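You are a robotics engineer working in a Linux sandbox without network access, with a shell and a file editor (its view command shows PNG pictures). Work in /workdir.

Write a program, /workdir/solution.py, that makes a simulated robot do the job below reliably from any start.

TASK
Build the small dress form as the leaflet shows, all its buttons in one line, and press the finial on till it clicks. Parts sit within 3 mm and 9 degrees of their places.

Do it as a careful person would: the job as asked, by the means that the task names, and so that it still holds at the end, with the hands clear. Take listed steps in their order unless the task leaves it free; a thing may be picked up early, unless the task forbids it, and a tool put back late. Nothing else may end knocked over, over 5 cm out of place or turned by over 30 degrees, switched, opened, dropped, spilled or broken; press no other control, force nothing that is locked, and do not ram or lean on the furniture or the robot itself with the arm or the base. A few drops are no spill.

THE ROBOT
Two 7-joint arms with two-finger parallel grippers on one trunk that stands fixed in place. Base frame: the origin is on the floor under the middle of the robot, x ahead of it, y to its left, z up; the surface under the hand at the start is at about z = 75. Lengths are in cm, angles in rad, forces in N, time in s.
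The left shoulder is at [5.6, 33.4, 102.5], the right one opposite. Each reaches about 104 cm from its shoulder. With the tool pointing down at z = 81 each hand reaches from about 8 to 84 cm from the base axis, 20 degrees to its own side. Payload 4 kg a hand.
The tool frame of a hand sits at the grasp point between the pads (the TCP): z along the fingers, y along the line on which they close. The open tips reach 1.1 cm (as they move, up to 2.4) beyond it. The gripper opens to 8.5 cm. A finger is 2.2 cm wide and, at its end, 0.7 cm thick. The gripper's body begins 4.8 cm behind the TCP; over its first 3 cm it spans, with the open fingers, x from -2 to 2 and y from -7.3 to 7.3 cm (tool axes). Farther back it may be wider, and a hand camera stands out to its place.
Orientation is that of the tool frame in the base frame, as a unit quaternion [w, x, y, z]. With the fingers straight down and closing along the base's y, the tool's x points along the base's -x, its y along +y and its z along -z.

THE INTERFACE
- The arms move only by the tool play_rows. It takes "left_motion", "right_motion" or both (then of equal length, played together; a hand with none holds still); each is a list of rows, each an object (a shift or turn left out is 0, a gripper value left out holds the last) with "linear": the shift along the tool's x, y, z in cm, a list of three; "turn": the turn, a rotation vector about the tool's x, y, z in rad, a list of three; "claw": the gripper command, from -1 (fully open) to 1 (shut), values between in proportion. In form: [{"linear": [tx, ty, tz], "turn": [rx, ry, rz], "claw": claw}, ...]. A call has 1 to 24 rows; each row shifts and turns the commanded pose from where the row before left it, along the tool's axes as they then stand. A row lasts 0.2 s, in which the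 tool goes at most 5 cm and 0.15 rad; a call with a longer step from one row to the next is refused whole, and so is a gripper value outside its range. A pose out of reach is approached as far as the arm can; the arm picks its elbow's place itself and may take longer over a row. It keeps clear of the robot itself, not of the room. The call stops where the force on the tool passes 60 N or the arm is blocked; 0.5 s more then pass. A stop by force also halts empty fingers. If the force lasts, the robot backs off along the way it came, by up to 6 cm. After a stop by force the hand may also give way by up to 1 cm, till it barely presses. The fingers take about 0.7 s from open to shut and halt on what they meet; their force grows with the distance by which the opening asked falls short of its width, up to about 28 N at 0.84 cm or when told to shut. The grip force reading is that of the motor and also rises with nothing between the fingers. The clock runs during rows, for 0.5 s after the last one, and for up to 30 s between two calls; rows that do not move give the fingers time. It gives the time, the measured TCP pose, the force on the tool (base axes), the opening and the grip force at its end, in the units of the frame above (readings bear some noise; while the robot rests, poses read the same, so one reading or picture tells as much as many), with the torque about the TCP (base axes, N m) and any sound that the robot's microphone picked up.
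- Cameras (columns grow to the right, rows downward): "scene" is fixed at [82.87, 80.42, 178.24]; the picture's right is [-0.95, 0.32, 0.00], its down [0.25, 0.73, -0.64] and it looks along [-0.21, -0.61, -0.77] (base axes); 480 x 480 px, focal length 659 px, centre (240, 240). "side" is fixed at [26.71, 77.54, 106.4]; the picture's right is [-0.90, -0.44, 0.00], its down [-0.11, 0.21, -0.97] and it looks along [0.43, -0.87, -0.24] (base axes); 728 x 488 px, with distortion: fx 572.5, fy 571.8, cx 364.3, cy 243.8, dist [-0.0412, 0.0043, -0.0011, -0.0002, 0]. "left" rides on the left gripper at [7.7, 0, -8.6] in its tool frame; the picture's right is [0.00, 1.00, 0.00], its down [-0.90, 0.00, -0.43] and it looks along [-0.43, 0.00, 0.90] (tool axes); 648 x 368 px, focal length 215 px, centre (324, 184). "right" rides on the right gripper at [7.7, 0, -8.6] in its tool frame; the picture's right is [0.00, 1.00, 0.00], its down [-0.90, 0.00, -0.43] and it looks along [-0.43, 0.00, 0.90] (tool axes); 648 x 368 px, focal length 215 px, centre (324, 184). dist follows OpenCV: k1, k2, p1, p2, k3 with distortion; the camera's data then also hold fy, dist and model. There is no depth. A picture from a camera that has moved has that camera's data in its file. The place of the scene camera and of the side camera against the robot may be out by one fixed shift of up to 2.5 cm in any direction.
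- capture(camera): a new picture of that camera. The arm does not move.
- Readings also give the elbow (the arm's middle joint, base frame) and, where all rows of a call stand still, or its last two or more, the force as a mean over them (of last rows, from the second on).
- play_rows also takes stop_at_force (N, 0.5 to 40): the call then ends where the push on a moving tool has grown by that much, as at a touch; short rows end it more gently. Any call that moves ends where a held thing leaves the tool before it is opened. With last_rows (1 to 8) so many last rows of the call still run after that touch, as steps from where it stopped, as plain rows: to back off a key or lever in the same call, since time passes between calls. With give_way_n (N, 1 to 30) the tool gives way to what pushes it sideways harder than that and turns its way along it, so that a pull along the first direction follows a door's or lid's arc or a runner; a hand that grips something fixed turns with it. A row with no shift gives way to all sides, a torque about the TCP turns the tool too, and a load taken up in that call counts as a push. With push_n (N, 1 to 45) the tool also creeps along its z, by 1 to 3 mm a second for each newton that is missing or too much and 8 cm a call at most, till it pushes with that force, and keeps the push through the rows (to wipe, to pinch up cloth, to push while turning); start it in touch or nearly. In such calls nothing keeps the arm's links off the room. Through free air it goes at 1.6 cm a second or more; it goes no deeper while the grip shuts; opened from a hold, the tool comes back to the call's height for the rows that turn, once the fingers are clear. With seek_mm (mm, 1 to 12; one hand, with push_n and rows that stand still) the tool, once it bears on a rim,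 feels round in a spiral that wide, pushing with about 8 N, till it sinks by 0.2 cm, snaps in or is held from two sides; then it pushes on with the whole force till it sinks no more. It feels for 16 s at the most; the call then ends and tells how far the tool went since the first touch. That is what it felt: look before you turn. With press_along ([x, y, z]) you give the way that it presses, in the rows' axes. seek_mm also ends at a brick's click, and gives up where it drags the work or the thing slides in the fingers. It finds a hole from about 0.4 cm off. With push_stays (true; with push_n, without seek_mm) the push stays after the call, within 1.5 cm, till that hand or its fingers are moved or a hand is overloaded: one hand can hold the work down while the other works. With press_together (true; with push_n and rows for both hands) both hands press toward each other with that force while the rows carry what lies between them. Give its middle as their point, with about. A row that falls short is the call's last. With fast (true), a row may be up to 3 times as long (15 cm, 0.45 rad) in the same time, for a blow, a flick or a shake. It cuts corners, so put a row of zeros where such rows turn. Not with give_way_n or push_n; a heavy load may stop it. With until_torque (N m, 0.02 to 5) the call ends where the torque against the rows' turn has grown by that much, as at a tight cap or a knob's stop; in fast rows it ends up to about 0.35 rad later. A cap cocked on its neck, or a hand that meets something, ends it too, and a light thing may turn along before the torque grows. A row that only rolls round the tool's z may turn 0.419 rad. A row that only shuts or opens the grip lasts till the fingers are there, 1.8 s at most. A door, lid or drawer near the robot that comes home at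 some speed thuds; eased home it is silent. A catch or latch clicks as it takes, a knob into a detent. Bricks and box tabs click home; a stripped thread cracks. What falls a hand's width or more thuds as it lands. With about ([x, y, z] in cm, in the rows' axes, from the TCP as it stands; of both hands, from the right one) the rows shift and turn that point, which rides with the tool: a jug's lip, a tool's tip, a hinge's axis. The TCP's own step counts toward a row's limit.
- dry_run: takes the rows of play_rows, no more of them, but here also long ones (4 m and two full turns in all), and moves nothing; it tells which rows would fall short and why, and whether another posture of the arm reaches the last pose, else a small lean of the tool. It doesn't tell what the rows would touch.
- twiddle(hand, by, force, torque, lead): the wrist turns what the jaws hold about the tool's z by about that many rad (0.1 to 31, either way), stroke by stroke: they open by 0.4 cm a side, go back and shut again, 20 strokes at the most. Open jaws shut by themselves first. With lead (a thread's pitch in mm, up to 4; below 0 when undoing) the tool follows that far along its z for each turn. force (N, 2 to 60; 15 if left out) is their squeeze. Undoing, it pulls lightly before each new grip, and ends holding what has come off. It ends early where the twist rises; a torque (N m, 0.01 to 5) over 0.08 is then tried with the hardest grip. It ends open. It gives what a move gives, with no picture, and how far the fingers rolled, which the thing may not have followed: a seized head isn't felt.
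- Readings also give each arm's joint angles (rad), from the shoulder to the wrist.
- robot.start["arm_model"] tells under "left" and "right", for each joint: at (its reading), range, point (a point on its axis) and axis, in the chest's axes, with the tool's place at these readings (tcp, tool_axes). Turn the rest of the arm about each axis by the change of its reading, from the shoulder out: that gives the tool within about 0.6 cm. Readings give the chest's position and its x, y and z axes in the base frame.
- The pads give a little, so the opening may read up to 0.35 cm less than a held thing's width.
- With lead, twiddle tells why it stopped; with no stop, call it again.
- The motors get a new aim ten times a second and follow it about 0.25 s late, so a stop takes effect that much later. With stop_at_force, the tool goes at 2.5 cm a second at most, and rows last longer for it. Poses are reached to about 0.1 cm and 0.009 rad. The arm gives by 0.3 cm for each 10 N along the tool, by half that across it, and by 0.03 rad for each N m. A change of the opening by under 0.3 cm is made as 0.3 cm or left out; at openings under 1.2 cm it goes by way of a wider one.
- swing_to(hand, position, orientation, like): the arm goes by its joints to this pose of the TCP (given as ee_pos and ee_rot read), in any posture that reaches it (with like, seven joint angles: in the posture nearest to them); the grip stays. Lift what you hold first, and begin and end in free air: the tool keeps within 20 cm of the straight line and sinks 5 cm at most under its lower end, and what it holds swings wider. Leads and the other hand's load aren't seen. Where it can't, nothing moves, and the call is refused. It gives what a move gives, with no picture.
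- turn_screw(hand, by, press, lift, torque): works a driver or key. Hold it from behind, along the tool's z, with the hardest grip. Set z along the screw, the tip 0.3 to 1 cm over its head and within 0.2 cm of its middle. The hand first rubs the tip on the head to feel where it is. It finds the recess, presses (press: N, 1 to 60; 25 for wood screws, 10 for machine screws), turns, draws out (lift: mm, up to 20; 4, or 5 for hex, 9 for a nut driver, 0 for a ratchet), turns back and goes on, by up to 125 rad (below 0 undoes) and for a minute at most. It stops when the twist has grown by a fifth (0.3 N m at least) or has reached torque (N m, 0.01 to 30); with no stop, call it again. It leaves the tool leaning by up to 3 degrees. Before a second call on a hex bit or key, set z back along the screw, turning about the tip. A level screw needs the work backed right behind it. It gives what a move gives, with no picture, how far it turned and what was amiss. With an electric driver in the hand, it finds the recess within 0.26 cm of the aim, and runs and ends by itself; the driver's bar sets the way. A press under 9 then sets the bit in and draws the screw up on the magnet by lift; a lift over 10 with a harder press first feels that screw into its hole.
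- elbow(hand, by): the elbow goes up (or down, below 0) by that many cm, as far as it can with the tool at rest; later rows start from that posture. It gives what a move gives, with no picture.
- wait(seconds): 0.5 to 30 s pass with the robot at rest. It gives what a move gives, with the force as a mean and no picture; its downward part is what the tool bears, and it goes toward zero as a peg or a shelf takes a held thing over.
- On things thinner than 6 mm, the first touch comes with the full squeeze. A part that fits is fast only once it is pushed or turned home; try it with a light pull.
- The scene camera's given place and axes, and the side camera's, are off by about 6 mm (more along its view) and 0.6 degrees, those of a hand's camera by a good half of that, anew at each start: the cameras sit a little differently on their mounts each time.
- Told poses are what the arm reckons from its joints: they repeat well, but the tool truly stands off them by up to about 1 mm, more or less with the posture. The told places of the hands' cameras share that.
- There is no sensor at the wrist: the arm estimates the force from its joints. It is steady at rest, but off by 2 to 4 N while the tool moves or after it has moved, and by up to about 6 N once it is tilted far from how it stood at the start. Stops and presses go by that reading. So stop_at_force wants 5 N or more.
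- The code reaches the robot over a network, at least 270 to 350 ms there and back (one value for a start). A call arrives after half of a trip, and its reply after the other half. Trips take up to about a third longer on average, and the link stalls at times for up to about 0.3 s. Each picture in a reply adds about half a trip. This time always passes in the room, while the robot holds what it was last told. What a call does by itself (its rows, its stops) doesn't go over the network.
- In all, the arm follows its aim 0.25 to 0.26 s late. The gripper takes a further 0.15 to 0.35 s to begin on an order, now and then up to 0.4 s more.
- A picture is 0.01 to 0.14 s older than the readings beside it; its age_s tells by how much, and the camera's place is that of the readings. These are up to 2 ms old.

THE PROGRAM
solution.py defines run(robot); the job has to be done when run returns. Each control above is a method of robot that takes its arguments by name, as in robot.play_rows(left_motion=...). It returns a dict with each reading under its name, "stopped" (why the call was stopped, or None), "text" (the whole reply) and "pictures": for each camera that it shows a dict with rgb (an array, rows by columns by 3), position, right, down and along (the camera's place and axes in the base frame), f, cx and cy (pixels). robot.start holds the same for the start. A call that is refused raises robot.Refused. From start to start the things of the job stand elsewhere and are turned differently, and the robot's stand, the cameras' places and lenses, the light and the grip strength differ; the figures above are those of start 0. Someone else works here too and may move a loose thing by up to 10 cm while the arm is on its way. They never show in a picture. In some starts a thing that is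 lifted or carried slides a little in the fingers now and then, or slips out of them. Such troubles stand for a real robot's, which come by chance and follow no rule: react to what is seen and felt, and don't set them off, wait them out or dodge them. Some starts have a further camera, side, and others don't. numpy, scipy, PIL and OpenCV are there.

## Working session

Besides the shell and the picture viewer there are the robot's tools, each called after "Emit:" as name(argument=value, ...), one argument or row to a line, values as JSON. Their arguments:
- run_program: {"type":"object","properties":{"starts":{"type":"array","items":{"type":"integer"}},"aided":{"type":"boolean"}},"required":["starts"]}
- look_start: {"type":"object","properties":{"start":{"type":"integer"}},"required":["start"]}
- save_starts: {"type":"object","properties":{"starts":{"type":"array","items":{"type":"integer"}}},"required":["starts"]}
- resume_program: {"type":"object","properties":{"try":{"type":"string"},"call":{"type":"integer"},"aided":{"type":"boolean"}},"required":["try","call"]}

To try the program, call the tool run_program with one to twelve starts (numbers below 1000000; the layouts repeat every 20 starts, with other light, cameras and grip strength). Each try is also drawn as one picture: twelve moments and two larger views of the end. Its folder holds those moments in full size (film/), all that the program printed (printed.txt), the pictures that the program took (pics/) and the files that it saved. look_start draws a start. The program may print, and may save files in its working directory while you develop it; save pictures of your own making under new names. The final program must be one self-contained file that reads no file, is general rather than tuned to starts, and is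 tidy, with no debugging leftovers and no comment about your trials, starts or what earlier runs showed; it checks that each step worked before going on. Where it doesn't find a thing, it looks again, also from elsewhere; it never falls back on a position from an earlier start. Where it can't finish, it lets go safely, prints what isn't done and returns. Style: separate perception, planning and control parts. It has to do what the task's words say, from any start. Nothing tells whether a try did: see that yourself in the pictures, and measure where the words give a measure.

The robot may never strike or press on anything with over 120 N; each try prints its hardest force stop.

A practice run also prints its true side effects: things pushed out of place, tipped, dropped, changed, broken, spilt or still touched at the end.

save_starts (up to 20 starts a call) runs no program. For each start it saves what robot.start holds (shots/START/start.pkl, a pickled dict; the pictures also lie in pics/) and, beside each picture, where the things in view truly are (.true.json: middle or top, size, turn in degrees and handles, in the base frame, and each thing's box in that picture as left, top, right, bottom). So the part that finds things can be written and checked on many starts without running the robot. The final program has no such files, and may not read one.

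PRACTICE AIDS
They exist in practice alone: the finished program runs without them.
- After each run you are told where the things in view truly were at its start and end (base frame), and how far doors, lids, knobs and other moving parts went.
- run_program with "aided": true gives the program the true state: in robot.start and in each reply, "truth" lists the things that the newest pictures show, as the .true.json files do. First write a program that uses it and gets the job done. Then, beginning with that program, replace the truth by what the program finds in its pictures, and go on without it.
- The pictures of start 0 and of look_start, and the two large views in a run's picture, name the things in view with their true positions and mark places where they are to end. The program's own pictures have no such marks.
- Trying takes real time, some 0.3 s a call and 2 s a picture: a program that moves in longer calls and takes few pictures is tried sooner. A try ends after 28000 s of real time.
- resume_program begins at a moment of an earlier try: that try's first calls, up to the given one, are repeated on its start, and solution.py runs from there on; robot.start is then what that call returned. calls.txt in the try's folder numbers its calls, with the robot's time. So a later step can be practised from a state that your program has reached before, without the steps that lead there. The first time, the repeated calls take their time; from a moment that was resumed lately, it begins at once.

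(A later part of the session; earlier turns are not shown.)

```bash
cd /workdir && cat src/00_head.py src/10_shapes.py src/20_geometry.py src/30_camera.py
```

```text
import itertools
from contextlib import suppress
from dataclasses import dataclass, field, replace
from functools import cached_property, lru_cache, partial
from operator import itemgetter

import cv2
import numpy as np
from scipy import ndimage
from scipy.optimize import least_squares
from scipy.spatial.distance import cdist
from scipy.spatial.transform import Rotation

TABLE = 75.0


# ======================================================================================
# What the parts, the stand and the hand look like.
# ======================================================================================

def oval(z, length, width=None, offset=0.0):
    """A level ring of points with these half axes, its middle `offset` along y."""
    angles = np.linspace(0, 2 * np.pi, 48, endpoint=False)
    return np.column_stack([length * np.cos(angles), offset + (width or length) * np.sin(angles),
                            np.full(len(angles), z)])


def oblong(z, length, width):
    return np.array([[length, width, z], [-length, width, z], [-length, -width, z], [length, -width, z]])


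@dataclass(frozen=True, eq=False)
class Part:
    """A part in its own frame: the origin is at the foot of its hole, and a slice's button faces -y."""

    name: str
    colour: tuple
    sections: tuple
    keyed: bool = False
    dark_button: bool = False
    mirror: bool = False
    rim: bool = True
    bored: bool = True
    held_from: float = 0.2

    @cached_property
    def rings(self):
        return [oval(*section) for section in self.sections]

    @cached_property
    def points(self):
        return np.vstack(self.rings)

    @property
    def height(self):
        return self.sections[-1][0]

    @property
    def radius(self):
        return np.abs(self.points[:, :2]).max()


def plain_slice(name, colour, bottom, top):
    return Part(name + " slice", colour, ((0.0, *bottom), (1.6, *top)), keyed=True)


# The leaflet's order, from the foot up.
PARTS = [
    Part("turned column", (178, 149, 98), ((0.0, 1.52), (1.2, 1.67), (1.6, 1.72), (2.0, 1.67), (3.2, 1.41)),
         held_from=0.6),
    Part("hip disc", (207, 205, 197), ((0.0, 2.75), (0.9, 2.75)), mirror=True),
    plain_slice("blue", (75, 104, 152), (4.28, 2.78, 0.0), (4.40, 2.85, 0.0)),
    plain_slice("yellow", (200, 186, 101), (4.41, 2.86, 0.0), (4.01, 2.61, 0.0)),
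    plain_slice("green", (97, 130, 78), (4.03, 2.62, 0.0), (3.28, 2.23, 0.0)),
    plain_slice("pink", (197, 164, 164), (3.29, 2.24, 0.0), (2.97, 2.08, 0.0)),
    plain_slice("purple", (133, 93, 139), (2.95, 2.06, 0.0), (3.49, 2.49, -0.3)),
    plain_slice("orange", (191, 137, 71), (3.46, 2.46, -0.3), (3.97, 2.83, -0.6)),
    plain_slice("teal", (103, 169, 165), (3.99, 2.85, -0.6), (4.20, 2.38, -0.2)),
    plain_slice("red", (169, 67, 61), (4.20, 2.40, -0.2), (4.50, 1.87, 0.0)),
    Part("shoulder slice", (202, 195, 170), ((0.0, 4.52, 1.91), (0.92, 4.52, 1.83), (2.1, 1.61, 1.31)),
         keyed=True, dark_button=True, rim=False),
    Part("neck piece", (194, 186, 163), ((0.0, 1.31), (1.4, 1.17))),
    Part("neck ring", (197, 175, 74), ((0.0, 1.53), (0.9, 1.53)), mirror=True),
    Part("finial", (163, 126, 77), ((0.0, 1.14), (1.75, 1.22), (2.3, 0.84), (2.7, 0.28)),
         rim=False, bored=False, held_from=0.5),
]
FINIAL = PARTS[-1]
SLOT, BORE = (0.617, 0.367), 0.7

# The stand's frame is at the tip of its rod, with x along the rod's wide side.
TIP = TABLE + 24.5
FOOT = Part("foot", (155, 154, 145), ((0.0, 6.03), (0.78, 6.03)), rim=False, bored=False)
HUB = Part("hub", FOOT.colour, ((0.0, 4.0), (2.0, 4.0)))
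BARE_ROD = Part("rod", FOOT.colour, ((0.0, 0.7), (TIP - TABLE, 0.7)))
ROD, PIN = (0.6, 0.345), 0.235


def seat_of(part):
    """The height at which the part's underside belongs."""
    return TABLE + 2.0 + sum(below.height for below in PARTS[:PARTS.index(part)])


def fingertip(opening):
    """How far the fingertips reach beyond the tool's point at this opening."""
    return np.sqrt(5.715 ** 2 - (opening / 2 - 0.49) ** 2) - 3.22


def finger_solids(opening):
    """The fingers and the palm as convex clouds of corner points, in the tool's frame."""
    half, tip = opening / 2, fingertip(opening)
    knuckle = max(6.4, half + 3.1)
    pad = [(half, tip), (half + 0.75, tip), (half + 1.5, tip - 3.8), (half, tip - 3.8)]
    links = [(half, tip - 3.8), (half + 1.6, tip - 3.3), (half + 3.1, tip - 4.6), (knuckle, -6.0),
             (knuckle, -9.0), (0.5, -9.0), (0.5, -7.0)]
    palm = [(0.0, -4.8), (3.0, -4.8), (3.8, -8.0), (0.0, -8.0)]
    return [np.array([(x, side * y, z) for y, z in profile for x in (-depth, depth)])
            for profile, depth in ((pad, 1.1), (links, 2.0), (palm, 2.0)) for side in (-1, 1)]


def hand_solids(opening):
    """The whole hand up to the wrist: fingers, body, cameras and the box on its back."""
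    boxes = [((3.0, 9.7), (-2.3, 2.3), (-12.0, -7.0)), ((3.0, 7.5), (-4.7, 4.7), (-19.0, -13.0)),
             ((-6.0, -3.0), (-2.5, 2.5), (-11.5, -7.5))]
    body = np.vstack([oval(-7.5, 4.2)[::6], oval(-36.0, 5.0)[::6]])
    return finger_solids(opening) + [np.array(list(itertools.product(*box))) for box in boxes] + [body]


def filled(solids):
    """Points about a centimetre apart on the edges of convex solids and across them."""
    points = np.vstack([np.linspace(a, b, int(np.linalg.norm(b - a)) + 2)
                        for solid in solids for a, b in itertools.combinations(solid, 2)])
    return points[np.unique(np.round(points / [0.7, 0.7, 0.9]), axis=0, return_index=True)[1]]


@lru_cache(maxsize=None)
def hand_points(opening):
    return filled(hand_solids(opening))


# ======================================================================================
# Geometry. A pose is a 4 x 4 matrix; lengths are in cm and angles in rad.
# ======================================================================================

UP = np.array([0.0, 0.0, 1.0])
FINGERS_DOWN = np.diag([-1.0, 1.0, -1.0])


def wrap(angle):
    return (angle + np.pi) % (2 * np.pi) - np.pi


def unit(vectors):
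    return vectors / np.maximum(np.linalg.norm(vectors, axis=-1, keepdims=True), 1e-12)


def heading(yaw):
    return np.array([np.cos(yaw), np.sin(yaw), 0.0])


def rotation(vector):
    return cv2.Rodrigues(np.asarray(vector, float))[0]


def rotation_vector(matrix):
    return Rotation.from_matrix(matrix).as_rotvec()


def make_pose(position, axes=np.eye(3)):
    pose = np.eye(4)
    pose[:3, :3], pose[:3, 3] = axes, position
    return pose


def upright(x, y, z, yaw=0.0):
    return make_pose([x, y, z], rotation(yaw * UP))


def hand_axes(yaw, lean=0.0):
    """Tool axes with the wrist leaning toward `yaw` and the camera on the upper side."""
    return rotation(yaw * UP) @ rotation([0.0, lean, 0.0]) @ FINGERS_DOWN


def shifted(pose, shift):
    return make_pose(pose[:3, 3] + shift, pose[:3, :3])


def at_height(pose, z):
    return shifted(pose, (z - pose[2, 3]) * UP)


def nudged(pose, step):
    """The pose moved by a shift (first three values) and a turn (last three) in its own axes."""
    return pose @ make_pose(step[:3], rotation(step[3:]))


def transform(pose, points):
    return points @ pose[:3, :3].T + pose[:3, 3]


def yaw_of(pose):
    return np.arctan2(pose[1, 0] - pose[0, 1], pose[0, 0] + pose[1, 1])


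def tilt_of(pose):
    return np.arccos(np.clip(pose[2, 2], -1.0, 1.0))


def gap_between(a, b):
    """Distance and angle between two poses."""
    return (np.linalg.norm(a[:3, 3] - b[:3, 3]),
            np.linalg.norm(rotation_vector(a[:3, :3].T @ b[:3, :3])))


def interpolate(start, waypoints, step, turn):
    """Poses along straight lines through the waypoints, at most `step` and `turn` apart."""
    poses = []
    for goal in waypoints:
        shift = goal[:3, 3] - start[:3, 3]
        spin = rotation_vector(start[:3, :3].T @ goal[:3, :3])
        count = int(np.ceil(max(np.linalg.norm(shift) / step, np.linalg.norm(spin) / turn, 1)))
        poses += [make_pose(start[:3, 3] + share * shift, start[:3, :3] @ rotation(share * spin))
                  for share in np.arange(1, count + 1) / count]
        start = goal
    return poses


CELL = 0.3
GRID = np.stack(np.meshgrid(np.arange(25, 105, CELL), np.arange(-66, 66, CELL), indexing="ij"), -1)


def cells(points):
    """Row and column of the grid's cell under each point."""
    index = np.round((points[..., :2] - GRID[0, 0]) / CELL).astype(int)
    return tuple(np.moveaxis(np.clip(index, 0, np.array(GRID.shape[:2]) - 1), -1, 0))


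# ======================================================================================
# Perception: cameras, finding the parts, and fitting their outlines.
# ======================================================================================

class View:
    """A picture from a hand's camera. `mount` corrects the camera's told place."""

    def __init__(self, picture, tool, opening, mount=np.eye(4)):
        self.rgb = np.ascontiguousarray(picture["rgb"])
        self.smooth = cv2.GaussianBlur(self.rgb.astype(np.float32), (0, 0), 0.6)
        axes = np.column_stack([picture["right"], picture["down"], picture["along"]])
        self.told = make_pose(picture["position"], Rotation.from_matrix(axes).as_matrix())
        self.focal = picture["f"]
        self.centre = np.array([picture["cx"], picture["cy"]]) - 0.5
        self.tool, self.opening, self.mount = tool, opening, mount

    @property
    def pose(self):
        return self.told @ self.mount

    def project(self, points):
        pose = self.pose
        local = (points - pose[:3, 3]) @ pose[:3, :3]
        return self.centre + self.focal * local[..., :2] / np.maximum(local[..., 2:], 0.5)

    def rays(self, pixels):
        flat = (np.asarray(pixels, float) - self.centre) / self.focal
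        return unit(np.concatenate([flat, np.ones_like(flat[..., :1])], -1) @ self.pose[:3, :3].T)

    def cover(self, solids, margin=2):
        """A mask of the pixels that these convex clouds of points cover."""
        mask = np.zeros(self.rgb.shape[:2], np.uint8)
        for solid in solids:
            hull = cv2.convexHull(np.round(self.project(solid)).astype(np.int32))
            cv2.fillConvexPoly(mask, hull, 1)
        return cv2.dilate(mask, np.ones((2 * margin + 1,) * 2, np.uint8)) > 0

    @cached_property
    def fingers(self):
        return self.cover([transform(self.tool, solid) for solid in finger_solids(self.opening)], 4)

    def sample(self, image, pixels):
        """The image's values at pixels that are given as a two-dimensional array of places."""
        return cv2.remap(image, pixels.astype(np.float32), None, cv2.INTER_LINEAR,
                         borderMode=cv2.BORDER_REPLICATE)

    def shows(self, pixels, hidden):
        """Which of the pixels lie in the picture and outside the mask `hidden`."""
        column, row = np.moveaxis(np.round(pixels).astype(int), -1, 0)
        rows, columns = hidden.shape
        inside = (column > 1) & (column < columns - 2) & (row > 1) & (row < rows - 2)
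        return inside & ~hidden[np.clip(row, 0, rows - 1), np.clip(column, 0, columns - 1)]

    def on_level(self, pixels, z):
        """Where the pixels' rays meet the level plane at height z."""
        rays, eye = self.rays(pixels), self.pose[:3, 3]
        return eye + rays * (z - eye[2]) / np.minimum(rays[..., 2:], -1e-3)


def match_features(views):
    """For each pair of views: the two views and the pixels at which they show the same features."""
    sift = cv2.SIFT_create(2500, contrastThreshold=0.015)
    features = []
    for view in views:
        grey = cv2.resize(cv2.cvtColor(view.rgb, cv2.COLOR_RGB2GRAY), None, fx=2, fy=2,
                          interpolation=cv2.INTER_CUBIC)
        points, descriptors = sift.detectAndCompute(grey, None)
        if len(points) > 2:
            features.append((view, (np.array([point.pt for point in points]) - 0.75) / 2, descriptors))
    pairs = []
    for (first, here, these), (second, there, those) in itertools.combinations(features, 2):
        nearest = cv2.BFMatcher().knnMatch(these, those, k=2)
        good = np.array([(a.queryIdx, a.trainIdx) for a, b in nearest if a.distance < 0.75 * b.distance], int)
        if len(good):
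            pairs.append((first, here[good[:, 0]], second, there[good[:, 1]]))
    return pairs


def ray_misses(first, here, second, there):
    """How far, in pixels, the two rays of each match pass by each other."""
    a, b = first.rays(here), second.rays(there)
    base = unit(second.pose[:3, 3] - first.pose[:3, 3])
    lever = np.hypot(*(np.linalg.norm(np.cross(base, ray), axis=1) for ray in (a, b)))
    return first.focal * (np.cross(a, b) @ base) / lever


def calibrate(views, pairs):
    """Find the camera's true place on its mount, and correct the views by it."""

    def misses(step):
        for view in views:
            view.mount = nudged(np.eye(4), step)
        return np.concatenate([ray_misses(*pair) for pair in pairs])

    step, spread = np.zeros(6), np.array([0.35, 0.35, 0.35, 0.006, 0.006, 0.006])
    for gate, scale in ((10.0, 2.0), (3.0, 0.6), (1.2, 0.3)):
        close = np.abs(misses(step)) < gate
        step = least_squares(lambda s: np.r_[misses(s)[close], 0.3 * s / spread], step, loss="cauchy",
                             f_scale=scale, x_scale=spread).x
    misses(step)
    return views[0].mount


def triangulate(pairs):
    """The places of the matched features."""
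    points = []
    for first, here, second, there in pairs:
        a, b = first.rays(here), second.rays(there)
        normal = np.cross(a, b)
        sine = np.linalg.norm(normal, axis=1)
        depth = np.sum(np.cross(second.pose[:3, 3] - first.pose[:3, 3], b) * normal, 1) / np.maximum(sine, 0.01) ** 2
        sound = (np.abs(ray_misses(first, here, second, there)) < 1.0) & (sine > 0.15) & (depth > 8)
        points.append((first.pose[:3, 3] + depth[:, None] * a)[sound])
    return np.vstack(points)
```

```bash
cd /workdir && cat src/32_fit.py src/33_find.py
```

```text
def silhouette(view, pose, rings):
    """The segments, as pairs of points, that bound the picture of a convex stack of rings."""
    points = np.vstack(rings)
    hull = cv2.convexHull(view.project(transform(pose, points)).astype(np.float32), returnPoints=False).ravel()
    return np.stack([points[hull], points[np.roll(hull, -1)]], 1)


def loop(ring):
    return np.stack([ring, np.roll(ring, -1, 0)], 1)


def edge_points(view, pose, segments, hidden, spacing=2.0):
    """Points spread along the segments' pictures, with their pixels and the normals there."""
    ends = view.project(transform(pose, segments))
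    run = ends[:, 1] - ends[:, 0]
    lengths = np.maximum(np.linalg.norm(run, axis=1), 1e-6)
    total = np.cumsum(lengths)
    marks = np.arange(spacing / 2, total[-1], max(spacing, total[-1] / 400))
    index = np.searchsorted(total, marks)
    share = 1 - (total[index] - marks) / lengths[index]
    points = segments[index, 0] + share[:, None] * (segments[index, 1] - segments[index, 0])
    pixels = view.project(transform(pose, points))
    normals = (run / lengths[:, None])[index] @ [[0, -1], [1, 0]]
    off_corner = (lengths[index] < 8) | (np.minimum(share, 1 - share) * lengths[index] > 1.5)
    keep = view.shows(pixels, hidden) & off_corner
    return points[keep], pixels[keep], normals[keep]


def search_edges(view, pixels, normals, reach):
    """How far along each normal the picture has an edge, and that edge's contrast."""
    offsets = np.arange(-reach - 1.0, reach + 1.01, 0.5)
    lines = pixels[:, None] + offsets[:, None] * normals[:, None]
    along = (normals @ [[0, 1], [-1, 0]])[:, None]
    profile = sum(view.sample(view.smooth, lines + side * along) for side in (-1, 0, 1)) / 3
    slope = np.linalg.norm(profile[:, 2:] - profile[:, :-2], axis=2)
    before, middle, after = slope[:, :-2], slope[:, 1:-1], slope[:, 2:]
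    peaks = np.where((middle >= before) & (middle >= after), middle, 0.0)
    best = np.argmax(np.sqrt(peaks) * np.exp(-0.5 * (offsets[2:-2] / reach) ** 2), axis=1)
    before, middle, after, peaks = (array[np.arange(len(best)), best] for array in (before, middle, after, peaks))
    fraction = (after - before) / np.maximum(2 * (2 * middle - before - after), 1e-6)
    return offsets[2:-2][best] + 0.5 * np.clip(fraction, -0.5, 0.5), peaks


@dataclass
class Fit:
    pose: np.ndarray
    match: float
    count: int


def fit_outline(edges, pose, views, freedom, reaches=(6, 4, 2.5, 1.5, 1.5), hidden=None, carried=None):
    """Move a model until its edges lie on those in the views.

    `edges(view, pose)` gives the model's visible segments and `freedom` how far it is likely to be
    from `pose` along and about its own axes. `carried` tells how it has moved from view to view.
    """
    hidden = hidden or [view.fingers for view in views]
    carried = carried or [np.eye(4)] * len(views)
    stiffness = 1 / np.maximum(freedom, 1e-6) ** 2
    moved, match, count = np.zeros(6), 0.0, 0
    for reach in reaches:
        rows = []
        for view, mask, motion in zip(views, hidden, carried):
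            seen = motion @ pose
            points, pixels, normals = edge_points(view, seen, edges(view, seen), mask)
            if len(points):
                slopes = [np.sum((view.project(transform(nudged(seen, 1e-3 * step), points)) - pixels) * normals, 1)
                          for step in np.eye(6)]
                rows.append(np.column_stack([1e3 * np.transpose(slopes), *search_edges(view, pixels, normals, reach)]))
        if not rows:
            return Fit(pose, 0.0, 0)
        rows = np.vstack(rows)
        slopes, offsets, contrast = rows[:, :6], rows[:, 6], rows[:, 7]
        step = np.zeros(6)
        for scale in np.geomspace(reach / 1.5, reach / 5, 5):
            misses = offsets - slopes @ step
            weights = np.clip((contrast - 3) / 15, 0, 1) / (1 + (misses / scale) ** 2) ** 2
            weighted = slopes.T * weights
            step = np.linalg.solve(weighted @ slopes + np.diag(stiffness), weighted @ offsets - stiffness * moved)
        pose, moved = nudged(pose, step), moved + step
        match, count = np.mean((np.abs(offsets - slopes @ step) < 0.7) & (contrast > 4)), len(rows)
    return Fit(pose, match, count)


def part_edges(part, view, pose):
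    """The edges of a part that show in a view. A mirror-like wall shows none of its own."""
    top = len(part.points) - len(part.rings[-1])
    segments = []
    if not part.mirror:
        outline = silhouette(view, pose, part.rings)
        on_rim = np.all(outline[:, :, 2] == part.height, axis=1) & part.rim
        segments.append(outline[~on_rim])
    if part.rim:
        segments.append(loop(part.points[top:]))
    if part.bored:
        segments.append(loop(oblong(part.height, *SLOT) if part.keyed else oval(part.height, BORE)))
    return np.vstack(segments)


def tone(rgb):
    """Two hues and a brightness, each in units of how much it varies with light and camera."""
    red, green, blue = np.moveaxis(np.log(np.asarray(rgb, np.float32) + 8), -1, 0)
    return np.stack([(red - green) / 0.12, (blue - green) / 0.16, (red + green + blue) / 0.9], -1)


def likeness(rgb, colour):
    return np.exp(-0.5 * np.sum((tone(rgb) - tone(colour)) ** 2, -1))


def colour_map(views, colour, level):
    """How much each cell of the grid, taken to lie at this level, looks like the colour."""
    points = np.dstack([GRID, np.broadcast_to(level, GRID.shape[:2])]).astype(np.float32)
    total, weights = np.zeros(GRID.shape[:2]), np.full(GRID.shape[:2], 1e-9)
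    for view in views:
        pixels = view.project(points)
        weight = view.shows(pixels, view.fingers) / np.sum((points - view.pose[:3, 3]) ** 2, -1) ** 2
        total += weight * likeness(view.sample(view.smooth, pixels), colour)
        weights += weight
    return total / weights


def disc(radius, hole=-1.0):
    """A round or ring-shaped kernel for the grid."""
    steps = CELL * np.arange(-round(radius / CELL), round(radius / CELL) + 1)
    distance = np.hypot(*np.meshgrid(steps, steps))
    return np.uint8((distance < radius + CELL / 2) & (distance > hole))


def blobs(part, views, allowed, count=6):
    """Poses at which a patch of the part's colour and size stands out, the clearest first."""
    level = colour_map(views, part.colour, TABLE + part.height * (1.0 if part.rim else 0.7))
    width = np.ptp(part.rings[-1 if part.rim else 0][:, 1]) / 2
    inner, outer = disc(width - 0.15, BORE if part.bored else -1.0), disc(part.radius + 1.5, part.radius + 0.5)
    score = cv2.filter2D(level, -1, inner / inner.sum()) - 1.5 * cv2.filter2D(level, -1, outer / outer.sum())
    score = np.where(allowed, score, 0.0)
    for _ in range(count):
        peak = np.unravel_index(np.argmax(score), score.shape)
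        if score[peak] < 0.03:
            return
        near = np.linalg.norm(GRID - GRID[peak], axis=2) < part.radius + 0.6
        score[near] = 0.0
        middle = np.average(GRID[near], 0, level[near] ** 2)
        spread = np.cov(GRID[near].T, aweights=level[near] ** 2)
        yield upright(*middle, TABLE, 0.5 * np.arctan2(2 * spread[0, 1], spread[0, 0] - spread[1, 1]))


def nearest_views(views, point, count=5):
    showing = [view for view in views if view.shows(view.project(point), view.fingers)]
    return sorted(showing, key=lambda view: np.linalg.norm(view.pose[:3, 3] - point))[:count]


def fit_lying(part, pose, views, reaches=(8, 5, 3, 2, 1.5)):
    """Fit a part that stands on the table."""
    freedom = np.array([1.0, 1.0, 0.03, 0.0, 0.0, 0.3 * part.keyed])
    return fit_outline(partial(part_edges, part), pose, views, freedom, reaches)


def resemblance(part, fit, views, mounted=False):
    """From 0 to 1: how well the outline, the colour and the hole bear out a fitted pose."""
    inner = oval(part.height, BORE if part.bored else 0.3)
    spots = transform(fit.pose, np.vstack([(part.rings[-1] + inner) / 2, [0.0, 0.0, part.height]]))
    colour, hole = [], []
    for view in views:
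        pixels = view.project(spots)
        shown = view.shows(pixels, view.fingers)
        if shown[-1] and shown.mean() > 0.5:
            samples = view.sample(view.smooth, pixels[None])[0][shown]
            colour.append(np.mean(likeness(samples[:-1], part.colour)))
            hole.append(np.clip(4 * (0.85 - samples[-1].sum() / np.median(samples[:-1].sum(1) + 1)), 0, 1))
    if not colour:
        return 0.0
    hole_fits = 1.0 if mounted or part is FOOT else np.mean(hole) if part.bored else 0.6 - np.mean(hole)
    return fit.match * np.mean(colour) ** 0.3 * (0.5 + 0.5 * hole_fits)


def button_votes(part, pose, views):
    """The views that show a button where this pose puts it, less those that show a bare wall there."""
    bottom, top = part.rings[:2]
    wall = (bottom + top)[[36, 34, 38]] / 2
    share = 0.75 / abs(wall[1, 0])
    wall = wall[0] + (wall - wall[0]) * [share, share ** 2, 0.0] - [0.0, 0.12, 0.0]
    normal = pose[:3, :3] @ unit(np.cross([1.0, 0.0, 0.0], top[36] - bottom[36]))
    brighter, least_facing = (-1, 0.2) if part.dark_button else (1, -0.1)
    votes = 0.0
    for view in views:
        sight = view.pose[:3, 3] - transform(pose, wall[0])
        across = np.linspace(-0.2, 0.2, 5)[:, None, None] * unit(np.cross(pose[:3, 0], sight))
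        pixels = view.project(transform(pose, wall) + across)
        if unit(sight) @ normal > least_facing and np.linalg.norm(sight) < 55 and view.shows(pixels, view.fingers).all():
            shade = brighter * np.log(view.sample(view.smooth, pixels).min(-1) + 30)
            votes += np.clip(np.max(shade[:, 0] - shade[:, 1:].max(1)) / 0.16 - 1, -1, 1)
    return votes


def half_turned(part, pose):
    """The pose that gives nearly the same outline with the button on the other side."""
    return nudged(pose, [0.0, 2 * part.rings[-1][:, 1].mean(), 0.0, 0.0, 0.0, np.pi])


def facing_of(part, pose, views):
    """The slice's pose with its button on the side where the views have it, and how sure that is."""
    near = nearest_views(views, pose[:3, 3])
    fits = [fit_lying(part, start, near, (3, 2, 1.5)) for start in (pose, half_turned(part, pose))]
    lopsided = abs(part.points[:, 1].mean()) > 0.01
    scores = [button_votes(part, fit.pose, views) + 15 * lopsided * resemblance(part, fit, near) for fit in fits]
    return fits[np.argmax(scores)].pose, np.ptp(scores)


def sightings(part, views, allowed):
    """Places on the table where the part may be, as (resemblance, pose)."""
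    for blob in blobs(part, views, allowed):
        near = nearest_views(views, blob[:3, 3] + UP)
        if near:
            fits = [fit_lying(part, blob, near)]
            if part.keyed and fits[0].match > 0.35:
                fits.append(fit_lying(part, half_turned(part, fits[0].pose), near, (3, 2, 1.5)))
            yield max(((resemblance(part, fit, near), fit.pose) for fit in fits), key=itemgetter(0))


def footprint(part, pose, margin=0.0):
    """A mask of the cells under a part."""
    mask = np.zeros(GRID.shape[:2], np.uint8)
    row, column = cells(transform(pose, part.points))
    cv2.fillConvexPoly(mask, cv2.convexHull(np.column_stack([column, row]).astype(np.int32)), 1)
    return cv2.dilate(mask, disc(margin)) > 0


def find_parts(parts, views, allowed):
    """The poses of those parts that the views show. The clearest sightings take their places first."""
    found = {}
    for least in (0.55, 0.45, 0.35):
        options = [(score, part, pose) for part in parts if part not in found
                   for score, pose in sightings(part, views, allowed)]
        for score, part, pose in sorted(options, key=itemgetter(0), reverse=True):
            if score > least and part not in found and allowed[cells(pose[:3, 3])]:
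                found[part] = pose
                DEBUG[part.name]=score  #DBG
                allowed = allowed & ~footprint(part, pose, 0.6)
            elif allowed[cells(pose[:3, 3])] and part in found: DEBUG['false',part.name]=max(score,DEBUG.get(('false',part.name),0))  #DBG
    return found


def stand_edges(built, view, pose):
    """The edges of the foot, of the bare length of the rod and of the uppermost part on it."""
    stack = (seat_of(built[-1]) + built[-1].height if built else seat_of(PARTS[0])) - TIP
    base = np.array([0.0, 0.0, TABLE - TIP])
    segments = [silhouette(view, pose, [ring + base for ring in FOOT.rings]),
                silhouette(view, pose, [oval(-1.15, PIN), oval(-0.15, PIN)])]
    if stack < -2.0:
        shoulder = oblong(-1.65, *ROD)
        rod = silhouette(view, pose, [oblong(stack, *ROD), shoulder, oblong(-1.15, 0.25, 0.25)])
        segments.append(rod[(rod[:, 0, 2] != rod[:, 1, 2]) | (rod[:, 0, 2] == shoulder[0, 2])])
        eye = (view.pose[:3, 3] - pose[:3, 3]) @ pose[:3, :3]
        segments.append(loop(shoulder)[unit(loop(shoulder).mean(1) * [1, 1, 0]) @ unit(eye) > 0.15])
    return np.vstack(segments)


def fit_stand(built, pose, views, reaches=(4, 2.5, 1.5, 1.5), turn=0.1, hidden=None):
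    freedom = np.array([0.5, 0.5, 0.03, 0.002, 0.002, turn])
    return fit_outline(partial(stand_edges, built), pose, views, freedom, reaches, hidden)


def fit_rod(built, position, views):
    """The stand's pose from close views of its tip. The rod's wide side is known up to half a turn."""
    fits = [fit_stand(built, upright(*position[:2], TIP, yaw), views, (5, 3, 2, 1.5, 1.5))
            for yaw in np.linspace(0, np.pi, 12, endpoint=False)]
    note('rod fits', sorted([(round(float(f.match),2),round(np.degrees(yaw_of(f.pose))%180)) for f in fits])[::-1][:6])  #DBG
    return fit_stand(built, max(fits, key=lambda fit: fit.match).pose, views, (2, 1.5, 1.5, 1.5))


def fit_held(part, expected, yaw, views):
    """Fit a part, in the tool's frame, that is gripped at this yaw. It counts as shifted only on clear evidence."""
    twist = upright(0.0, 0.0, 0.0, 0.0 if part.keyed else yaw)

    def fit(step, freedom):
        return fit_outline(partial(part_edges, part), nudged(expected @ twist, step), views, np.array(freedom),
                           (8, 5, 3, 2, 1.5, 1.5), carried=[view.tool for view in views])

    firm = fit(np.zeros(6), [0.15, 0.08, 0.05, 0.01, 0.015, 0.02 * part.keyed])
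    steps = [[slide, 0, 0, 0, pitch, 0] for slide, pitch in ((0, 0), (0, 0.3), (0, -0.3), (0.7, 0), (-0.7, 0))]
    loose = max((fit(step, [0.4, 0.2, 0.25, 0.08, 0.1, 0.05 * part.keyed]) for step in steps), key=lambda fit: fit.match)
    DEBUG['held']=(round(float(firm.match),2),round(float(loose.match),2))  #DBG
    best = loose if loose.match > firm.match + 1.2 / np.sqrt(firm.count + 1) else firm
    return replace(best, pose=best.pose @ twist.T)


def is_mounted(part, place, views):
    """Whether the views show the part at its place on the rod."""
    freedom = np.array([0.2, 0.2, 0.1, 0.01, 0.01, 0.1 * part.keyed])
    fit = fit_outline(partial(part_edges, part), place, views, freedom, (5, 3, 2, 1.5))
    note('  mounted', D(np.linalg.inv(place) @ fit.pose), round(fit.match,2), round(resemblance(part, fit, views, True),2), TR(part.name), TR('foot'))  #DBG
    return resemblance(part, fit, views, mounted=True) > 0.45 and gap_between(fit.pose, place)[0] < 0.5


def table_colour(views, places):
    """The table's colour among the places where the parts lie."""
    points = np.array([(a + b) / 2 for a, b in itertools.combinations(places, 2)])
    samples = []
    for view in views:
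        pixels = view.project(points)
        samples.append(view.sample(view.smooth, pixels[None])[0][view.shows(pixels, view.fingers)])
    return np.median(np.vstack(samples), axis=0)


def table_top(places):
    """A mask of the cells that are surely on the table: those well inside the ring of its things."""
    row, column = cells(np.array(places))
    mask = np.zeros(GRID.shape[:2], np.uint8)
    cv2.fillConvexPoly(mask, cv2.convexHull(np.column_stack([column, row]).astype(np.int32)), 1)
    return cv2.erode(mask, disc(1.0)) > 0


def flat_surfaces(points):
    """The level or steep planes, as (slope along x, slope along y, height), that many points lie on."""
    chance = np.random.default_rng(0)
    while len(points) >= 25:
        terms = np.column_stack([points[:, :2], np.ones(len(points))])
        trials = [np.linalg.lstsq(terms[three], points[three, 2], rcond=None)[0]
                  for three in chance.integers(len(points), size=(500, 3))]
        trials = [plane for plane in trials if 0.8 < np.hypot(*plane[:2]) < 4]
        trials += [np.array([0.0, 0.0, z]) for z in np.arange(TABLE, TABLE + 30, 0.2)]
        plane = max(trials, key=lambda plane: np.sum(np.abs(terms @ plane - points[:, 2]) < 0.4))
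        off = np.abs(terms @ plane - points[:, 2])
        if np.sum(off < 0.5) < 25:
            return
        yield plane, points[off < 0.5]
        points = points[off > 1.5 + np.hypot(*plane[:2])]


def find_clutter(views, points, table_colour):
    """A height map of the other things on the table: the leaning leaflet and the flat books."""
    heights = np.full(GRID.shape[:2], TABLE)
    surfaces = flat_surfaces(points[(points[:, 2] > TABLE + 3.5) & (points[:, 2] < TABLE + 30)])
    for plane, features in sorted(surfaces, key=lambda surface: -np.hypot(*surface[0][:2])):
        level = np.clip(GRID @ plane[:2] + plane[2], TABLE, TABLE + 30)
        seeds = np.zeros(GRID.shape[:2], np.uint8)
        seeds[cells(features)] = 1
        solid = ((colour_map(views, table_colour, level) < 0.15) & (level > TABLE)
                 & (ndimage.distance_transform_edt(1 - seeds) * CELL < 20)
                 & (cv2.dilate(np.uint8(heights > TABLE), disc(4)) == 0))
        solid = cv2.morphologyEx(cv2.morphologyEx(np.uint8(solid), cv2.MORPH_CLOSE, disc(0.6)), cv2.MORPH_OPEN, np.ones((25, 25)))
        labels, count = ndimage.label(ndimage.binary_fill_holes(solid))
        seeded = np.bincount(labels[cells(features)], minlength=count + 1) >= 4
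        heights = np.where(seeded[labels] & (labels > 0), level, heights)
    return heights


@dataclass
class Scene:
    """All that is known of the table."""

    stand: np.ndarray = None
    clutter: np.ndarray = None
    table: np.ndarray = None
    colour: np.ndarray = None
    lying: dict = field(default_factory=dict)
    built: list = field(default_factory=list)

    def place_of(self, part):
        """Where the part belongs on the rod."""
        return at_height(self.stand, seat_of(part))


def read_table(scene, views, points):
    """Enter what the views show into the scene. True if nothing is missing or in doubt."""
    loose = [part for part in PARTS if part not in scene.built]
    found = find_parts(loose + [FOOT], views, np.ones(GRID.shape[:2], bool))
    sure = len(found) > len(loose)
    for part in [part for part in found if part.keyed]:
        found[part], sureness = facing_of(part, found[part], views)
        sure = sure and sureness > 1.8
        if sureness < 3: note('  sureness', part.name, round(sureness,1))  #DBG
    if scene.table is None and len(found) > 5:
        places = [pose[:3, 3] for pose in found.values()]
        scene.table, scene.colour = table_top(places), table_colour(views, places)
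    if scene.table is not None:
        scene.clutter = find_clutter(views, points, scene.colour)
    if FOOT in found:
        scene.stand = upright(*found.pop(FOOT)[:2, 3], TIP, 0.0 if scene.stand is None else yaw_of(scene.stand))
    scene.lying = found
    return sure
```

```bash
cd /workdir && cat src/40_chain.py src/42_plan.py
```

```text
# ======================================================================================
# Planning: the arm's joints, the room that the hand needs, and the choice of grips.
# ======================================================================================

class Chain:
    """The joints of one arm, from the model that the robot gives at the start."""

    MARGIN = np.array([0.15, 0.15, 0.15, 0.1, 0.15, 0.1, 0.12])

    def __init__(self, start, side):
        model = start["arm_model"][side]
        chest = make_pose(start["chest position"], np.array(start["chest axes"]).T)
        self.sign = 1 if side == "left" else -1
        self.low, self.high = np.array(model["range"]).T + [self.MARGIN, -self.MARGIN]
        self.points = transform(chest, np.array(model["point"] + [model["tcp"]]))
        self.axes = unit(np.array(model["axis"]) @ chest[:3, :3].T)
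        self.tool = Rotation.from_matrix(chest[:3, :3] @ np.array(model["tool_axes"]).T).as_matrix()
        self.points, self.axes, stretched = self.forward(-np.array(model["at"]))
        self.tool = stretched[:3, :3]
        self.shoulder = np.array([*self.points[0, :2], self.points[1, 2]])
        self.upper, self.fore, self.hand = np.diff(self.points[[1, 3, 5, 7], 2])

    def forward(self, joints):
        """The joints' places (and the tool's), the joints' axes and the tool's pose."""
        turned, points, axes = np.eye(3), [self.points[0]], []
        for axis, angle, link in zip(self.axes, joints, np.diff(self.points, axis=0)):
            axes.append(turned @ axis)
            turned = turned @ rotation(axis * angle)
            points.append(points[-1] + turned @ link)
        return np.array(points), np.array(axes), make_pose(points[-1], turned @ self.tool)

    def follow(self, joints, pose):
        """The least joint motion that brings the tool to a nearby pose, as the arm does it."""
        weights = np.array([0.01, 0.01, 0.01, 1.0, 1.0, 1.0])
        for _ in range(8):
            points, axes, now = self.forward(joints)
            spin = cv2.Rodrigues(pose[:3, :3] @ now[:3, :3].T)[0].ravel()
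            error = np.r_[pose[:3, 3] - now[:3, 3], spin] * weights
            if np.linalg.norm(error) < 1e-3:
                return joints if np.all((joints > self.low) & (joints < self.high)) else None
            jacobian = np.vstack([np.cross(axes, points[-1] - points[:-1]).T, axes.T]) * weights[:, None]
            joints = joints + jacobian.T @ np.linalg.solve(jacobian @ jacobian.T + 1e-5 * np.eye(6), error)
        return None

    def solve(self, pose, swivel, bend):
        """Joints for a pose, with the elbow swung outward by `swivel` and the wrist bent to `bend` (+1, -1)."""
        reach = pose[:3, 3] - self.hand * pose[:3, 2] - self.shoulder
        distance = np.linalg.norm(reach)
        cosine = (self.upper ** 2 + distance ** 2 - self.fore ** 2) / (2 * self.upper * distance)
        if cosine >= 1:
            return None
        along = reach / distance
        left = unit(np.cross(UP, along))
        aside = np.cos(swivel) * np.cross(along, left) + self.sign * np.sin(swivel) * left
        upper = cosine * along + np.sqrt(1 - cosine ** 2) * aside
        fore = unit(reach - self.upper * upper)
        hinge = unit(np.cross(upper, fore))
        shoulder = np.column_stack([np.cross(hinge, upper), hinge, upper])
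        elbow = np.arccos(upper @ fore)
        wrist = (shoulder @ rotation([0.0, elbow, 0.0])).T @ pose[:3, :3] @ self.tool.T
        first, last = (self._euler(matrix) for matrix in (shoulder, wrist))
        if bend < 0:
            last = last * [1, -1, 1] + [np.pi, 0.0, np.pi]
        senses = self.axes[:, 1] + self.axes[:, 2]
        return self.follow(wrap(np.r_[first, elbow, last] * np.sign(senses)), pose)

    @staticmethod
    def _euler(matrix):
        """The turns about z, y and z that make up a rotation."""
        return np.array([np.arctan2(matrix[1, 2], matrix[0, 2]), np.arccos(np.clip(matrix[2, 2], -1, 1)),
                         np.arctan2(matrix[2, 1], -matrix[2, 0])])

    def limbs(self, joints):
        """Points along the forearm (the first six) and the hand."""
        points = self.forward(joints)[0]
        return np.vstack([np.linspace(points[3], points[5], 6), np.linspace(points[5], points[7], 5)[1:]])

    def stretch(self, pose):
        """How far the wrist is from the shoulder."""
        return np.linalg.norm(pose[:3, 3] - self.hand * pose[:3, 2] - self.shoulder)

    def reaches(self, pose):
        return any(self.solve(pose, swivel, bend) is not None for bend in (1, -1) for swivel in (0.7, 0.2, 1.1))


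WIDEST = 8.53
LEAN = 1.03
HOVER = 5.0
MARGINS = (0.7, 0.4, 0.15)
TURNS = (0.0, 0.5, -0.5, 1.0, -1.0)
WRIST_HOME = np.array([38.0, 46.0, 142.0])


def home_pose(chain, axes):
    """Where an arm waits, and changes its posture, with its tool turned this way."""
    return make_pose(WRIST_HOME * [1, chain.sign, 1] + chain.hand * axes[:, 2], axes)


@dataclass
class Grip:
    """A way to take a part: the hand's yaw against the part's own, and its lean."""

    part: Part
    yaw: float
    lean: float

    @cached_property
    def span(self):
        """The part's extent along the line on which the fingers close."""
        across = self.part.points @ heading(self.yaw + np.pi / 2)
        return across.min(), across.max()

    @property
    def width(self):
        return self.span[1] - self.span[0]

    @property
    def opening(self):
        return round(min(self.width + 1.8, WIDEST), 1)

    def tool(self, pose):
        """The tool's pose for the part at this pose: pads across its middle, just clear of its underside."""
        axes, tip = hand_axes(self.yaw, self.lean), fingertip(self.width)
        middle = axes @ [-1.1 * np.sin(self.lean) / np.sin(LEAN), 0.0, tip - 0.25]
        lowest = axes[2] @ [-1.1 * np.sign(self.lean), 0.0, tip]
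        position = np.mean(self.span) * heading(self.yaw + np.pi / 2) - middle
        return pose @ make_pose([*position[:2], self.part.held_from - lowest], axes)

    @cached_property
    def loaded(self):
        """The points of the hand with the part in it."""
        return np.vstack([hand_points(self.opening), transform(np.linalg.inv(self.tool(np.eye(4))), self.part.points[::3])])


@dataclass
class Nudge(Grip):
    """Not a grip: the fingertips, a little apart, stand behind the part to slide it toward `course`."""

    course: float
    opening = 1.4

    def tool(self, pose):
        axes, forward = hand_axes(self.yaw, self.lean), heading(self.course)
        points = hand_points(self.opening) @ axes.T
        lift = 0.5 - points[:, 2].min()
        front = np.max(points[points[:, 2] + lift < self.part.height + 0.3] @ forward)
        back = np.min(self.part.points @ forward) - 0.6
        middle = self.part.points.mean(0) @ heading(self.course + np.pi / 2) * heading(self.course + np.pi / 2)
        return pose @ make_pose(middle + (back - front) * forward + lift * UP, axes)


def sight_poses(chain, grip, stand):
    """Two tool poses from which the camera sees both the held part and the rod, and the one over the rod."""
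    over = grip.tool(at_height(stand, TIP + 1.0))
    back, aside = heading(yaw_of(stand) + grip.yaw), over[:3, 1]
    if aside @ (chain.shoulder - over[:3, 3]) < 0:
        aside = -aside
    return [shifted(over, 2.0 * back + (grip.width / 2 + 6.0) * aside),
            shifted(over, (3.0 + 1.6 * grip.part.radius) * back), over]


@dataclass
class Trip:
    """An arm's way from home to a part at `source`, on with it to `goal`, and back home."""

    side: str
    grip: Grip
    source: np.ndarray
    goal: np.ndarray
    posture: np.ndarray
    inward: list
    carry: list
    outward: list


class Space:
    """The room over the table in which a hand may work on one part."""

    def __init__(self, scene, part, margin):
        self.scene, self.part = scene, part
        self.beside_rod = self._surroundings(margin)
        self.near = np.maximum(self.beside_rod, self._form(margin + 0.3))
        self.far = np.maximum(self._surroundings(margin + 0.6), self._form(margin + 1.5))

    @staticmethod
    def _heights(things, margin):
        tops = [(transform(pose, part.points)[:, 2].max() + margin) * footprint(part, pose, margin) for part, pose in things]
        return np.max(tops, axis=0) if tops else 0.0

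    def _surroundings(self, margin):
        """How high the hand must stay over each cell to clear the clutter and the other loose parts."""
        clutter = cv2.dilate(np.where(self.scene.clutter > TABLE, self.scene.clutter + margin, 0.0), disc(margin))
        others = [(part, pose) for part, pose in self.scene.lying.items() if part is not self.part]
        return np.maximum(clutter, self._heights(others, margin))

    def _form(self, margin):
        """How high the hand must stay over each cell to clear the stand and what is on it."""
        foot = at_height(self.scene.stand, TABLE)
        built = [(part, self.scene.place_of(part)) for part in self.scene.built]
        return self._heights([(FOOT, foot), (HUB, foot), (BARE_ROD, foot)] + built, margin)

    def admits(self, pose, points, heights=None):
        placed = transform(pose, points)
        return np.all(placed[:, 2] > (self.near if heights is None else heights)[cells(placed)])

    def admits_grip(self, grip, pose):
        tool = grip.tool(pose)
        return self.admits(tool, hand_points(grip.opening)) and self.admits(shifted(tool, HOVER * UP), grip.loaded)

    def ways(self, start, goal, points, turn=0.0):
        """Up to three free ways, as lists of waypoints, on which the hand turns about the vertical."""
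        a, b = start[:3, 3], goal[:3, 3]
        low = min(a[2], b[2])
        detours = [[np.array(via)] for via in itertools.product(range(36, 77, 10), range(-40, 41, 10), (low, low + 6, 106))]
        detours.sort(key=lambda vias: np.linalg.norm(np.diff([a, *vias, b], axis=0), axis=1).sum())
        hops = [[end + max(z - end[2], 0) * UP for end in (a, b)] for z in (low + 4, low + 10, 104)]
        exits = [[end + 10 * heading(yaw) + 4 * UP] for yaw in np.pi * np.array([1.0, 0.5, 1.5]) for end in (a, b)]
        found = []
        for vias in [[]] + detours[:10] + hops[:2] + exits + detours[10:70] + hops[2:]:
            stops = np.array([a, *vias, b])
            shares = np.r_[0, np.cumsum(np.linalg.norm(np.diff(stops, axis=0), axis=1) + 1e-3)]
            shares /= shares[-1]
            marks = np.union1d(shares, np.linspace(0, 1, int(abs(turn) / 2) + 2))[1:]
            waypoints = [make_pose([np.interp(mark, shares, stop) for stop in stops.T],
                                   rotation(mark * turn * UP) @ start[:3, :3]) for mark in marks]
            if all(self.admits(pose, points, self.near if cdist([pose[:3, 3]], [a, b]).min() < 7 else self.far)
                   for pose in interpolate(start, waypoints, 1.5, 0.12)):
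                found.append(waypoints)
                if len(found) == 3:
                    break
        return found


class Planner:
    """Plans trips for one part in the scene as it is now."""

    def __init__(self, scene, part, chains, postures, margin):
        self.scene, self.part, self.chains, self.postures = scene, part, chains, postures
        self.pose = scene.lying[part]
        self.space = Space(scene, part, margin)
        self.resting = {side: chains[side].limbs(joints) for side, joints in postures.items()}

    def _follow(self, side, joints, start, waypoints):
        """The arm's joints after it has gone through the waypoints, or None if it can't."""
        chain, other = self.chains[side], self.resting["right" if side == "left" else "left"]
        for pose in interpolate(start, waypoints, 5.0, 0.2):
            joints = chain.follow(joints, pose)
            if joints is None or abs(joints[5]) < 0.25:
                return None
            limbs = chain.limbs(joints)
            if cdist(limbs, other).min() < 19 or np.any(limbs[:6, 2] - 6 < self.space.far[cells(limbs[:6])]):
                return None
        return joints

    def _take(self, side, joints, start, ways, then=()):
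        """The first of the ways that the arm can follow, with its joints after that and the moves `then`."""
        for way in ways if joints is not None else ():
            end = self._follow(side, joints, start, [*way, *then])
            if end is not None:
                return way, end
        return None, None

    def _trip(self, side, grip, pose, goal, turn, work):
        """Plan the way to the part at `pose`, the carry to the moves `work`, and the way home from them."""
        chain, tool, empty = self.chains[side], grip.tool(pose), hand_points(grip.opening)
        hover = shifted(tool, HOVER * UP)
        postures = [chain.solve(tool, swivel, bend)
                    for swivel, bend in itertools.product((0.7, 0.35, 1.0, 1.3), (-1, 1) if grip.lean == LEAN else (1,))]
        postures = [self._take(side, joints, tool, [[hover]])[1] for joints in postures]
        postures = [joints for joints in postures if joints is not None]
        if not postures or not all(chain.reaches(stop) for stop in work):
            return None
        carries = self.space.ways(hover, work[0], grip.loaded, turn)
        entries, exits = (carries and self.space.ways(end, home_pose(chain, end[:3, :3]), empty) for end in (hover, work[-1]))
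        for joints in postures if entries and exits else ():
            carry, done = self._take(side, joints, hover, carries, work[1:])
            outward = self._take(side, done, work[-1], exits)[0]
            inward, posture = self._take(side, joints if outward else None, hover, entries)
            if inward:
                return Trip(side, grip, pose, goal, posture, inward[::-1] + [hover], carry, outward)
        return None

    @cached_property
    def stances(self):
        """The arms and grips with which a leaning hand can run the part down the rod, the easiest first."""
        stand, found = self.scene.stand, []
        yaws = (0.0, np.pi) if self.part.keyed else np.linspace(0, 2 * np.pi, 12, endpoint=False)
        for (side, chain), yaw in itertools.product(self.chains.items(), yaws):
            grip = Grip(self.part, yaw, LEAN)
            seated = grip.tool(self.scene.place_of(self.part))
            reach = chain.stretch(seated)
            strain = abs(reach - 50) + 8 * abs(wrap(yaw_of(stand) + yaw - 2.6 * chain.sign)) + 6 * abs(np.sin(yaw))
            if reach < 69 and self.space.admits(seated, hand_points(grip.opening), self.space.beside_rod):
                found.append((strain, side, grip))
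        return [stance[1:] for stance in sorted(found, key=itemgetter(0))[:4]]

    def threading(self, pose, stances):
        """A trip that takes the part, lying at this pose, to its place on the rod. None if there is none."""
        stand, place = self.scene.stand, self.scene.place_of(self.part)
        turns = [wrap(yaw_of(stand) - yaw_of(pose))] if self.part.keyed else TURNS
        for turn, (side, grip) in itertools.product(turns, stances):
            lying = upright(*pose[:3, 3], yaw_of(stand) - turn)
            if abs(turn) < 1.2 and self.space.admits_grip(grip, lying):
                aside, behind, over = sight_poses(self.chains[side], grip, stand)
                work = [aside, behind, over, grip.tool(place), over, shifted(behind, 4.0 * UP)]
                trip = self._trip(side, grip, lying, place, turn, work)
                if trip:
                    return trip
        return None

    def direct(self):
        return self.threading(self.pose, self.stances)

    @cached_property
    def upright_grips(self):
        """Grips from above that fit in beside the part's neighbours, as (side, grip), the surest first."""
        options = []
        for (side, chain), step, lean in itertools.product(self.chains.items(), range(24), (0.0, 0.25, -0.25, 0.5, 0.75)):
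            grip = Grip(self.part, step * np.pi / 12, lean)
            reach = chain.stretch(shifted(grip.tool(self.pose), HOVER * UP))
            awry = self.part.keyed * (0 if step % 12 == 0 else 1.5 if step % 6 == 0 else 2 + abs(np.sin(2 * grip.yaw)))
            aside = abs(wrap(yaw_of(self.pose) + grip.yaw - 2.8 * chain.sign))
            if reach < 72 and grip.width < WIDEST - 0.9:
                options.append((awry + 2 * abs(lean) + max(reach - 60, 0) / 8 + 0.1 * aside, side, grip))
        free = (option[1:] for option in sorted(options, key=itemgetter(0)) if self.space.admits_grip(option[2], self.pose))
        return list(itertools.islice(free, 8))

    def _free_spots(self, cost):
        """Spots with room for the part, in the order of their cost."""
        free = self.scene.table & (cv2.dilate(self.space.near, disc(self.part.radius + 0.6)) == 0)
        spots = GRID[::5, ::5][free[::5, ::5]]
        return spots[np.argsort(np.linalg.norm(spots - self.pose[:2, 3], axis=1) + cost(spots))]

    def _stages(self, side, grip):
        """Poses on the table from which the leaning hand can take the part, the handiest first."""
        stand, offered = self.scene.stand, []
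        for turn in TURNS:
            for spot in self._free_spots(lambda spots: 0.7 * np.linalg.norm(spots - stand[:2, 3], axis=1)):
                stage = upright(*spot, TABLE, yaw_of(stand) - turn)
                if (all(np.linalg.norm(spot - other) > 5 or turn != angle for other, angle in offered)
                        and 33 < self.chains[side].stretch(grip.tool(stage)) < 68 and self.space.admits_grip(grip, stage)):
                    offered.append((spot, turn))
                    yield stage

    def _shift(self, stage, keep_yaw):
        """A trip that takes the part from above and sets it down at the stage."""
        least = wrap(yaw_of(stage) - yaw_of(self.pose))
        turns = (least, least - np.copysign(2 * np.pi, least)) if keep_yaw else (0.0, 1.0, -1.0)
        for (side, grip), turn in itertools.product(self.upright_grips, turns):
            goal = upright(*stage[:3, 3], yaw_of(self.pose) + turn)
            down, over = grip.tool(goal), shifted(grip.tool(goal), HOVER * UP)
            if abs(turn) < 4.2 and self.space.admits_grip(grip, goal):
                trip = self._trip(side, grip, self.pose, goal, turn, [over, down, over])
                if trip:
                    return trip
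        return None

    def staging(self):
        """A trip that sets the part down where, and as, it can be taken to the rod. None if there is none."""
        for stance in self.stances if self.upright_grips else ():
            for stage in itertools.islice(self._stages(*stance), 10):
                trip = self.threading(stage, [stance]) and self._shift(stage, self.part.keyed)
                if trip:
                    return trip
        return None

    def shelvings(self):
        """Trips that set the part down somewhere else, well away from the rod."""
        offered = [self.pose[:2, 3]]
        for spot in self._free_spots(lambda spots: 0.0) if self.upright_grips else ():
            if np.linalg.norm(spot - self.scene.stand[:2, 3]) > 17 and cdist([spot], offered).min() > 7:
                offered.append(spot)
                trip = self._shift(upright(*spot, TABLE), False)
                if trip:
                    yield trip

    def nudging(self):
        """A trip that slides the part out of a tight spot to where the fingers fit round it."""
        on_table = cv2.dilate(np.uint8(self.scene.table), disc(4.0))
        courses = sorted(np.arange(24) * np.pi / 12, key=lambda course: abs(np.sin(2 * course)))
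        for length, course in itertools.product((3.0, 5.0, 8.0, 11.0), courses):
            way = [nudged(self.pose, [*step * heading(course), 0, 0, 0]) for step in np.arange(0.0, length + 0.1)]
            if not on_table[cells(way[-1][:3, 3])] or not all(self.space.admits(pose, self.part.points) for pose in way[1:]):
                continue
            there = replace(self.scene, lying={**self.scene.lying, self.part: way[-1]})
            if not Planner(there, self.part, self.chains, self.postures, MARGINS[0]).upright_grips:
                continue
            for lean, side, yaw in itertools.product((0.0, 0.25, 0.5), self.chains, (course, course + np.pi)):
                nudge = Nudge(self.part, yaw, lean, course)
                start, end = nudge.tool(way[0]), nudge.tool(way[-1])
                if all(self.space.admits(nudge.tool(pose), hand_points(nudge.opening)) for pose in way):
                    work = [shifted(start, HOVER * UP), start, end, shifted(end, HOVER * UP)]
                    trip = self._trip(side, nudge, self.pose, way[-1], 0.0, work)
                    if trip:
                        return trip
        return None


def plan_part(scene, part, chains, postures):
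    """The next trip for a part: straight to the rod if that can be, else to a better spot on the table."""
    roomy, snug, tight = (Planner(scene, part, chains, postures, margin) for margin in MARGINS)
    return (roomy.direct() or snug.direct() or roomy.staging() or snug.staging() or snug.nudging()
            or tight.direct() or tight.staging() or tight.nudging())


def plan_clearing(scene, other, part, chains, postures):
    """A trip that moves another part aside, to a spot from which it does not hinder this one."""
    for margin in MARGINS:
        for trip in itertools.islice(Planner(scene, other, chains, postures, margin).shelvings(), 3):
            if plan_part(replace(scene, lying={**scene.lying, other: trip.goal}), part, chains, postures):
                return trip
    return None


def plan_trip(scene, part, chains, postures):
    """The next trip of the job. Parts that are in the way, or that the growing form would shut in, go first."""
    def distances(pose):
        return {other: np.linalg.norm((there - pose)[:2, 3]) for other, there in scene.lying.items() if other is not part}

    grown = replace(scene, built=scene.built + [part])
    shut_in = [other for other, distance in distances(scene.stand).items()
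               if distance < 17 and not Planner(grown, other, chains, postures, MARGINS[0]).upright_grips]
    neighbours = [other for other, _ in sorted(distances(scene.lying[part]).items(), key=itemgetter(1))[:3]]
    for other in shut_in + [part] + neighbours:
        trip = plan_part(scene, part, chains, postures) if other is part else plan_clearing(scene, other, part, chains, postures)
        if trip:
            return trip
    return None
```

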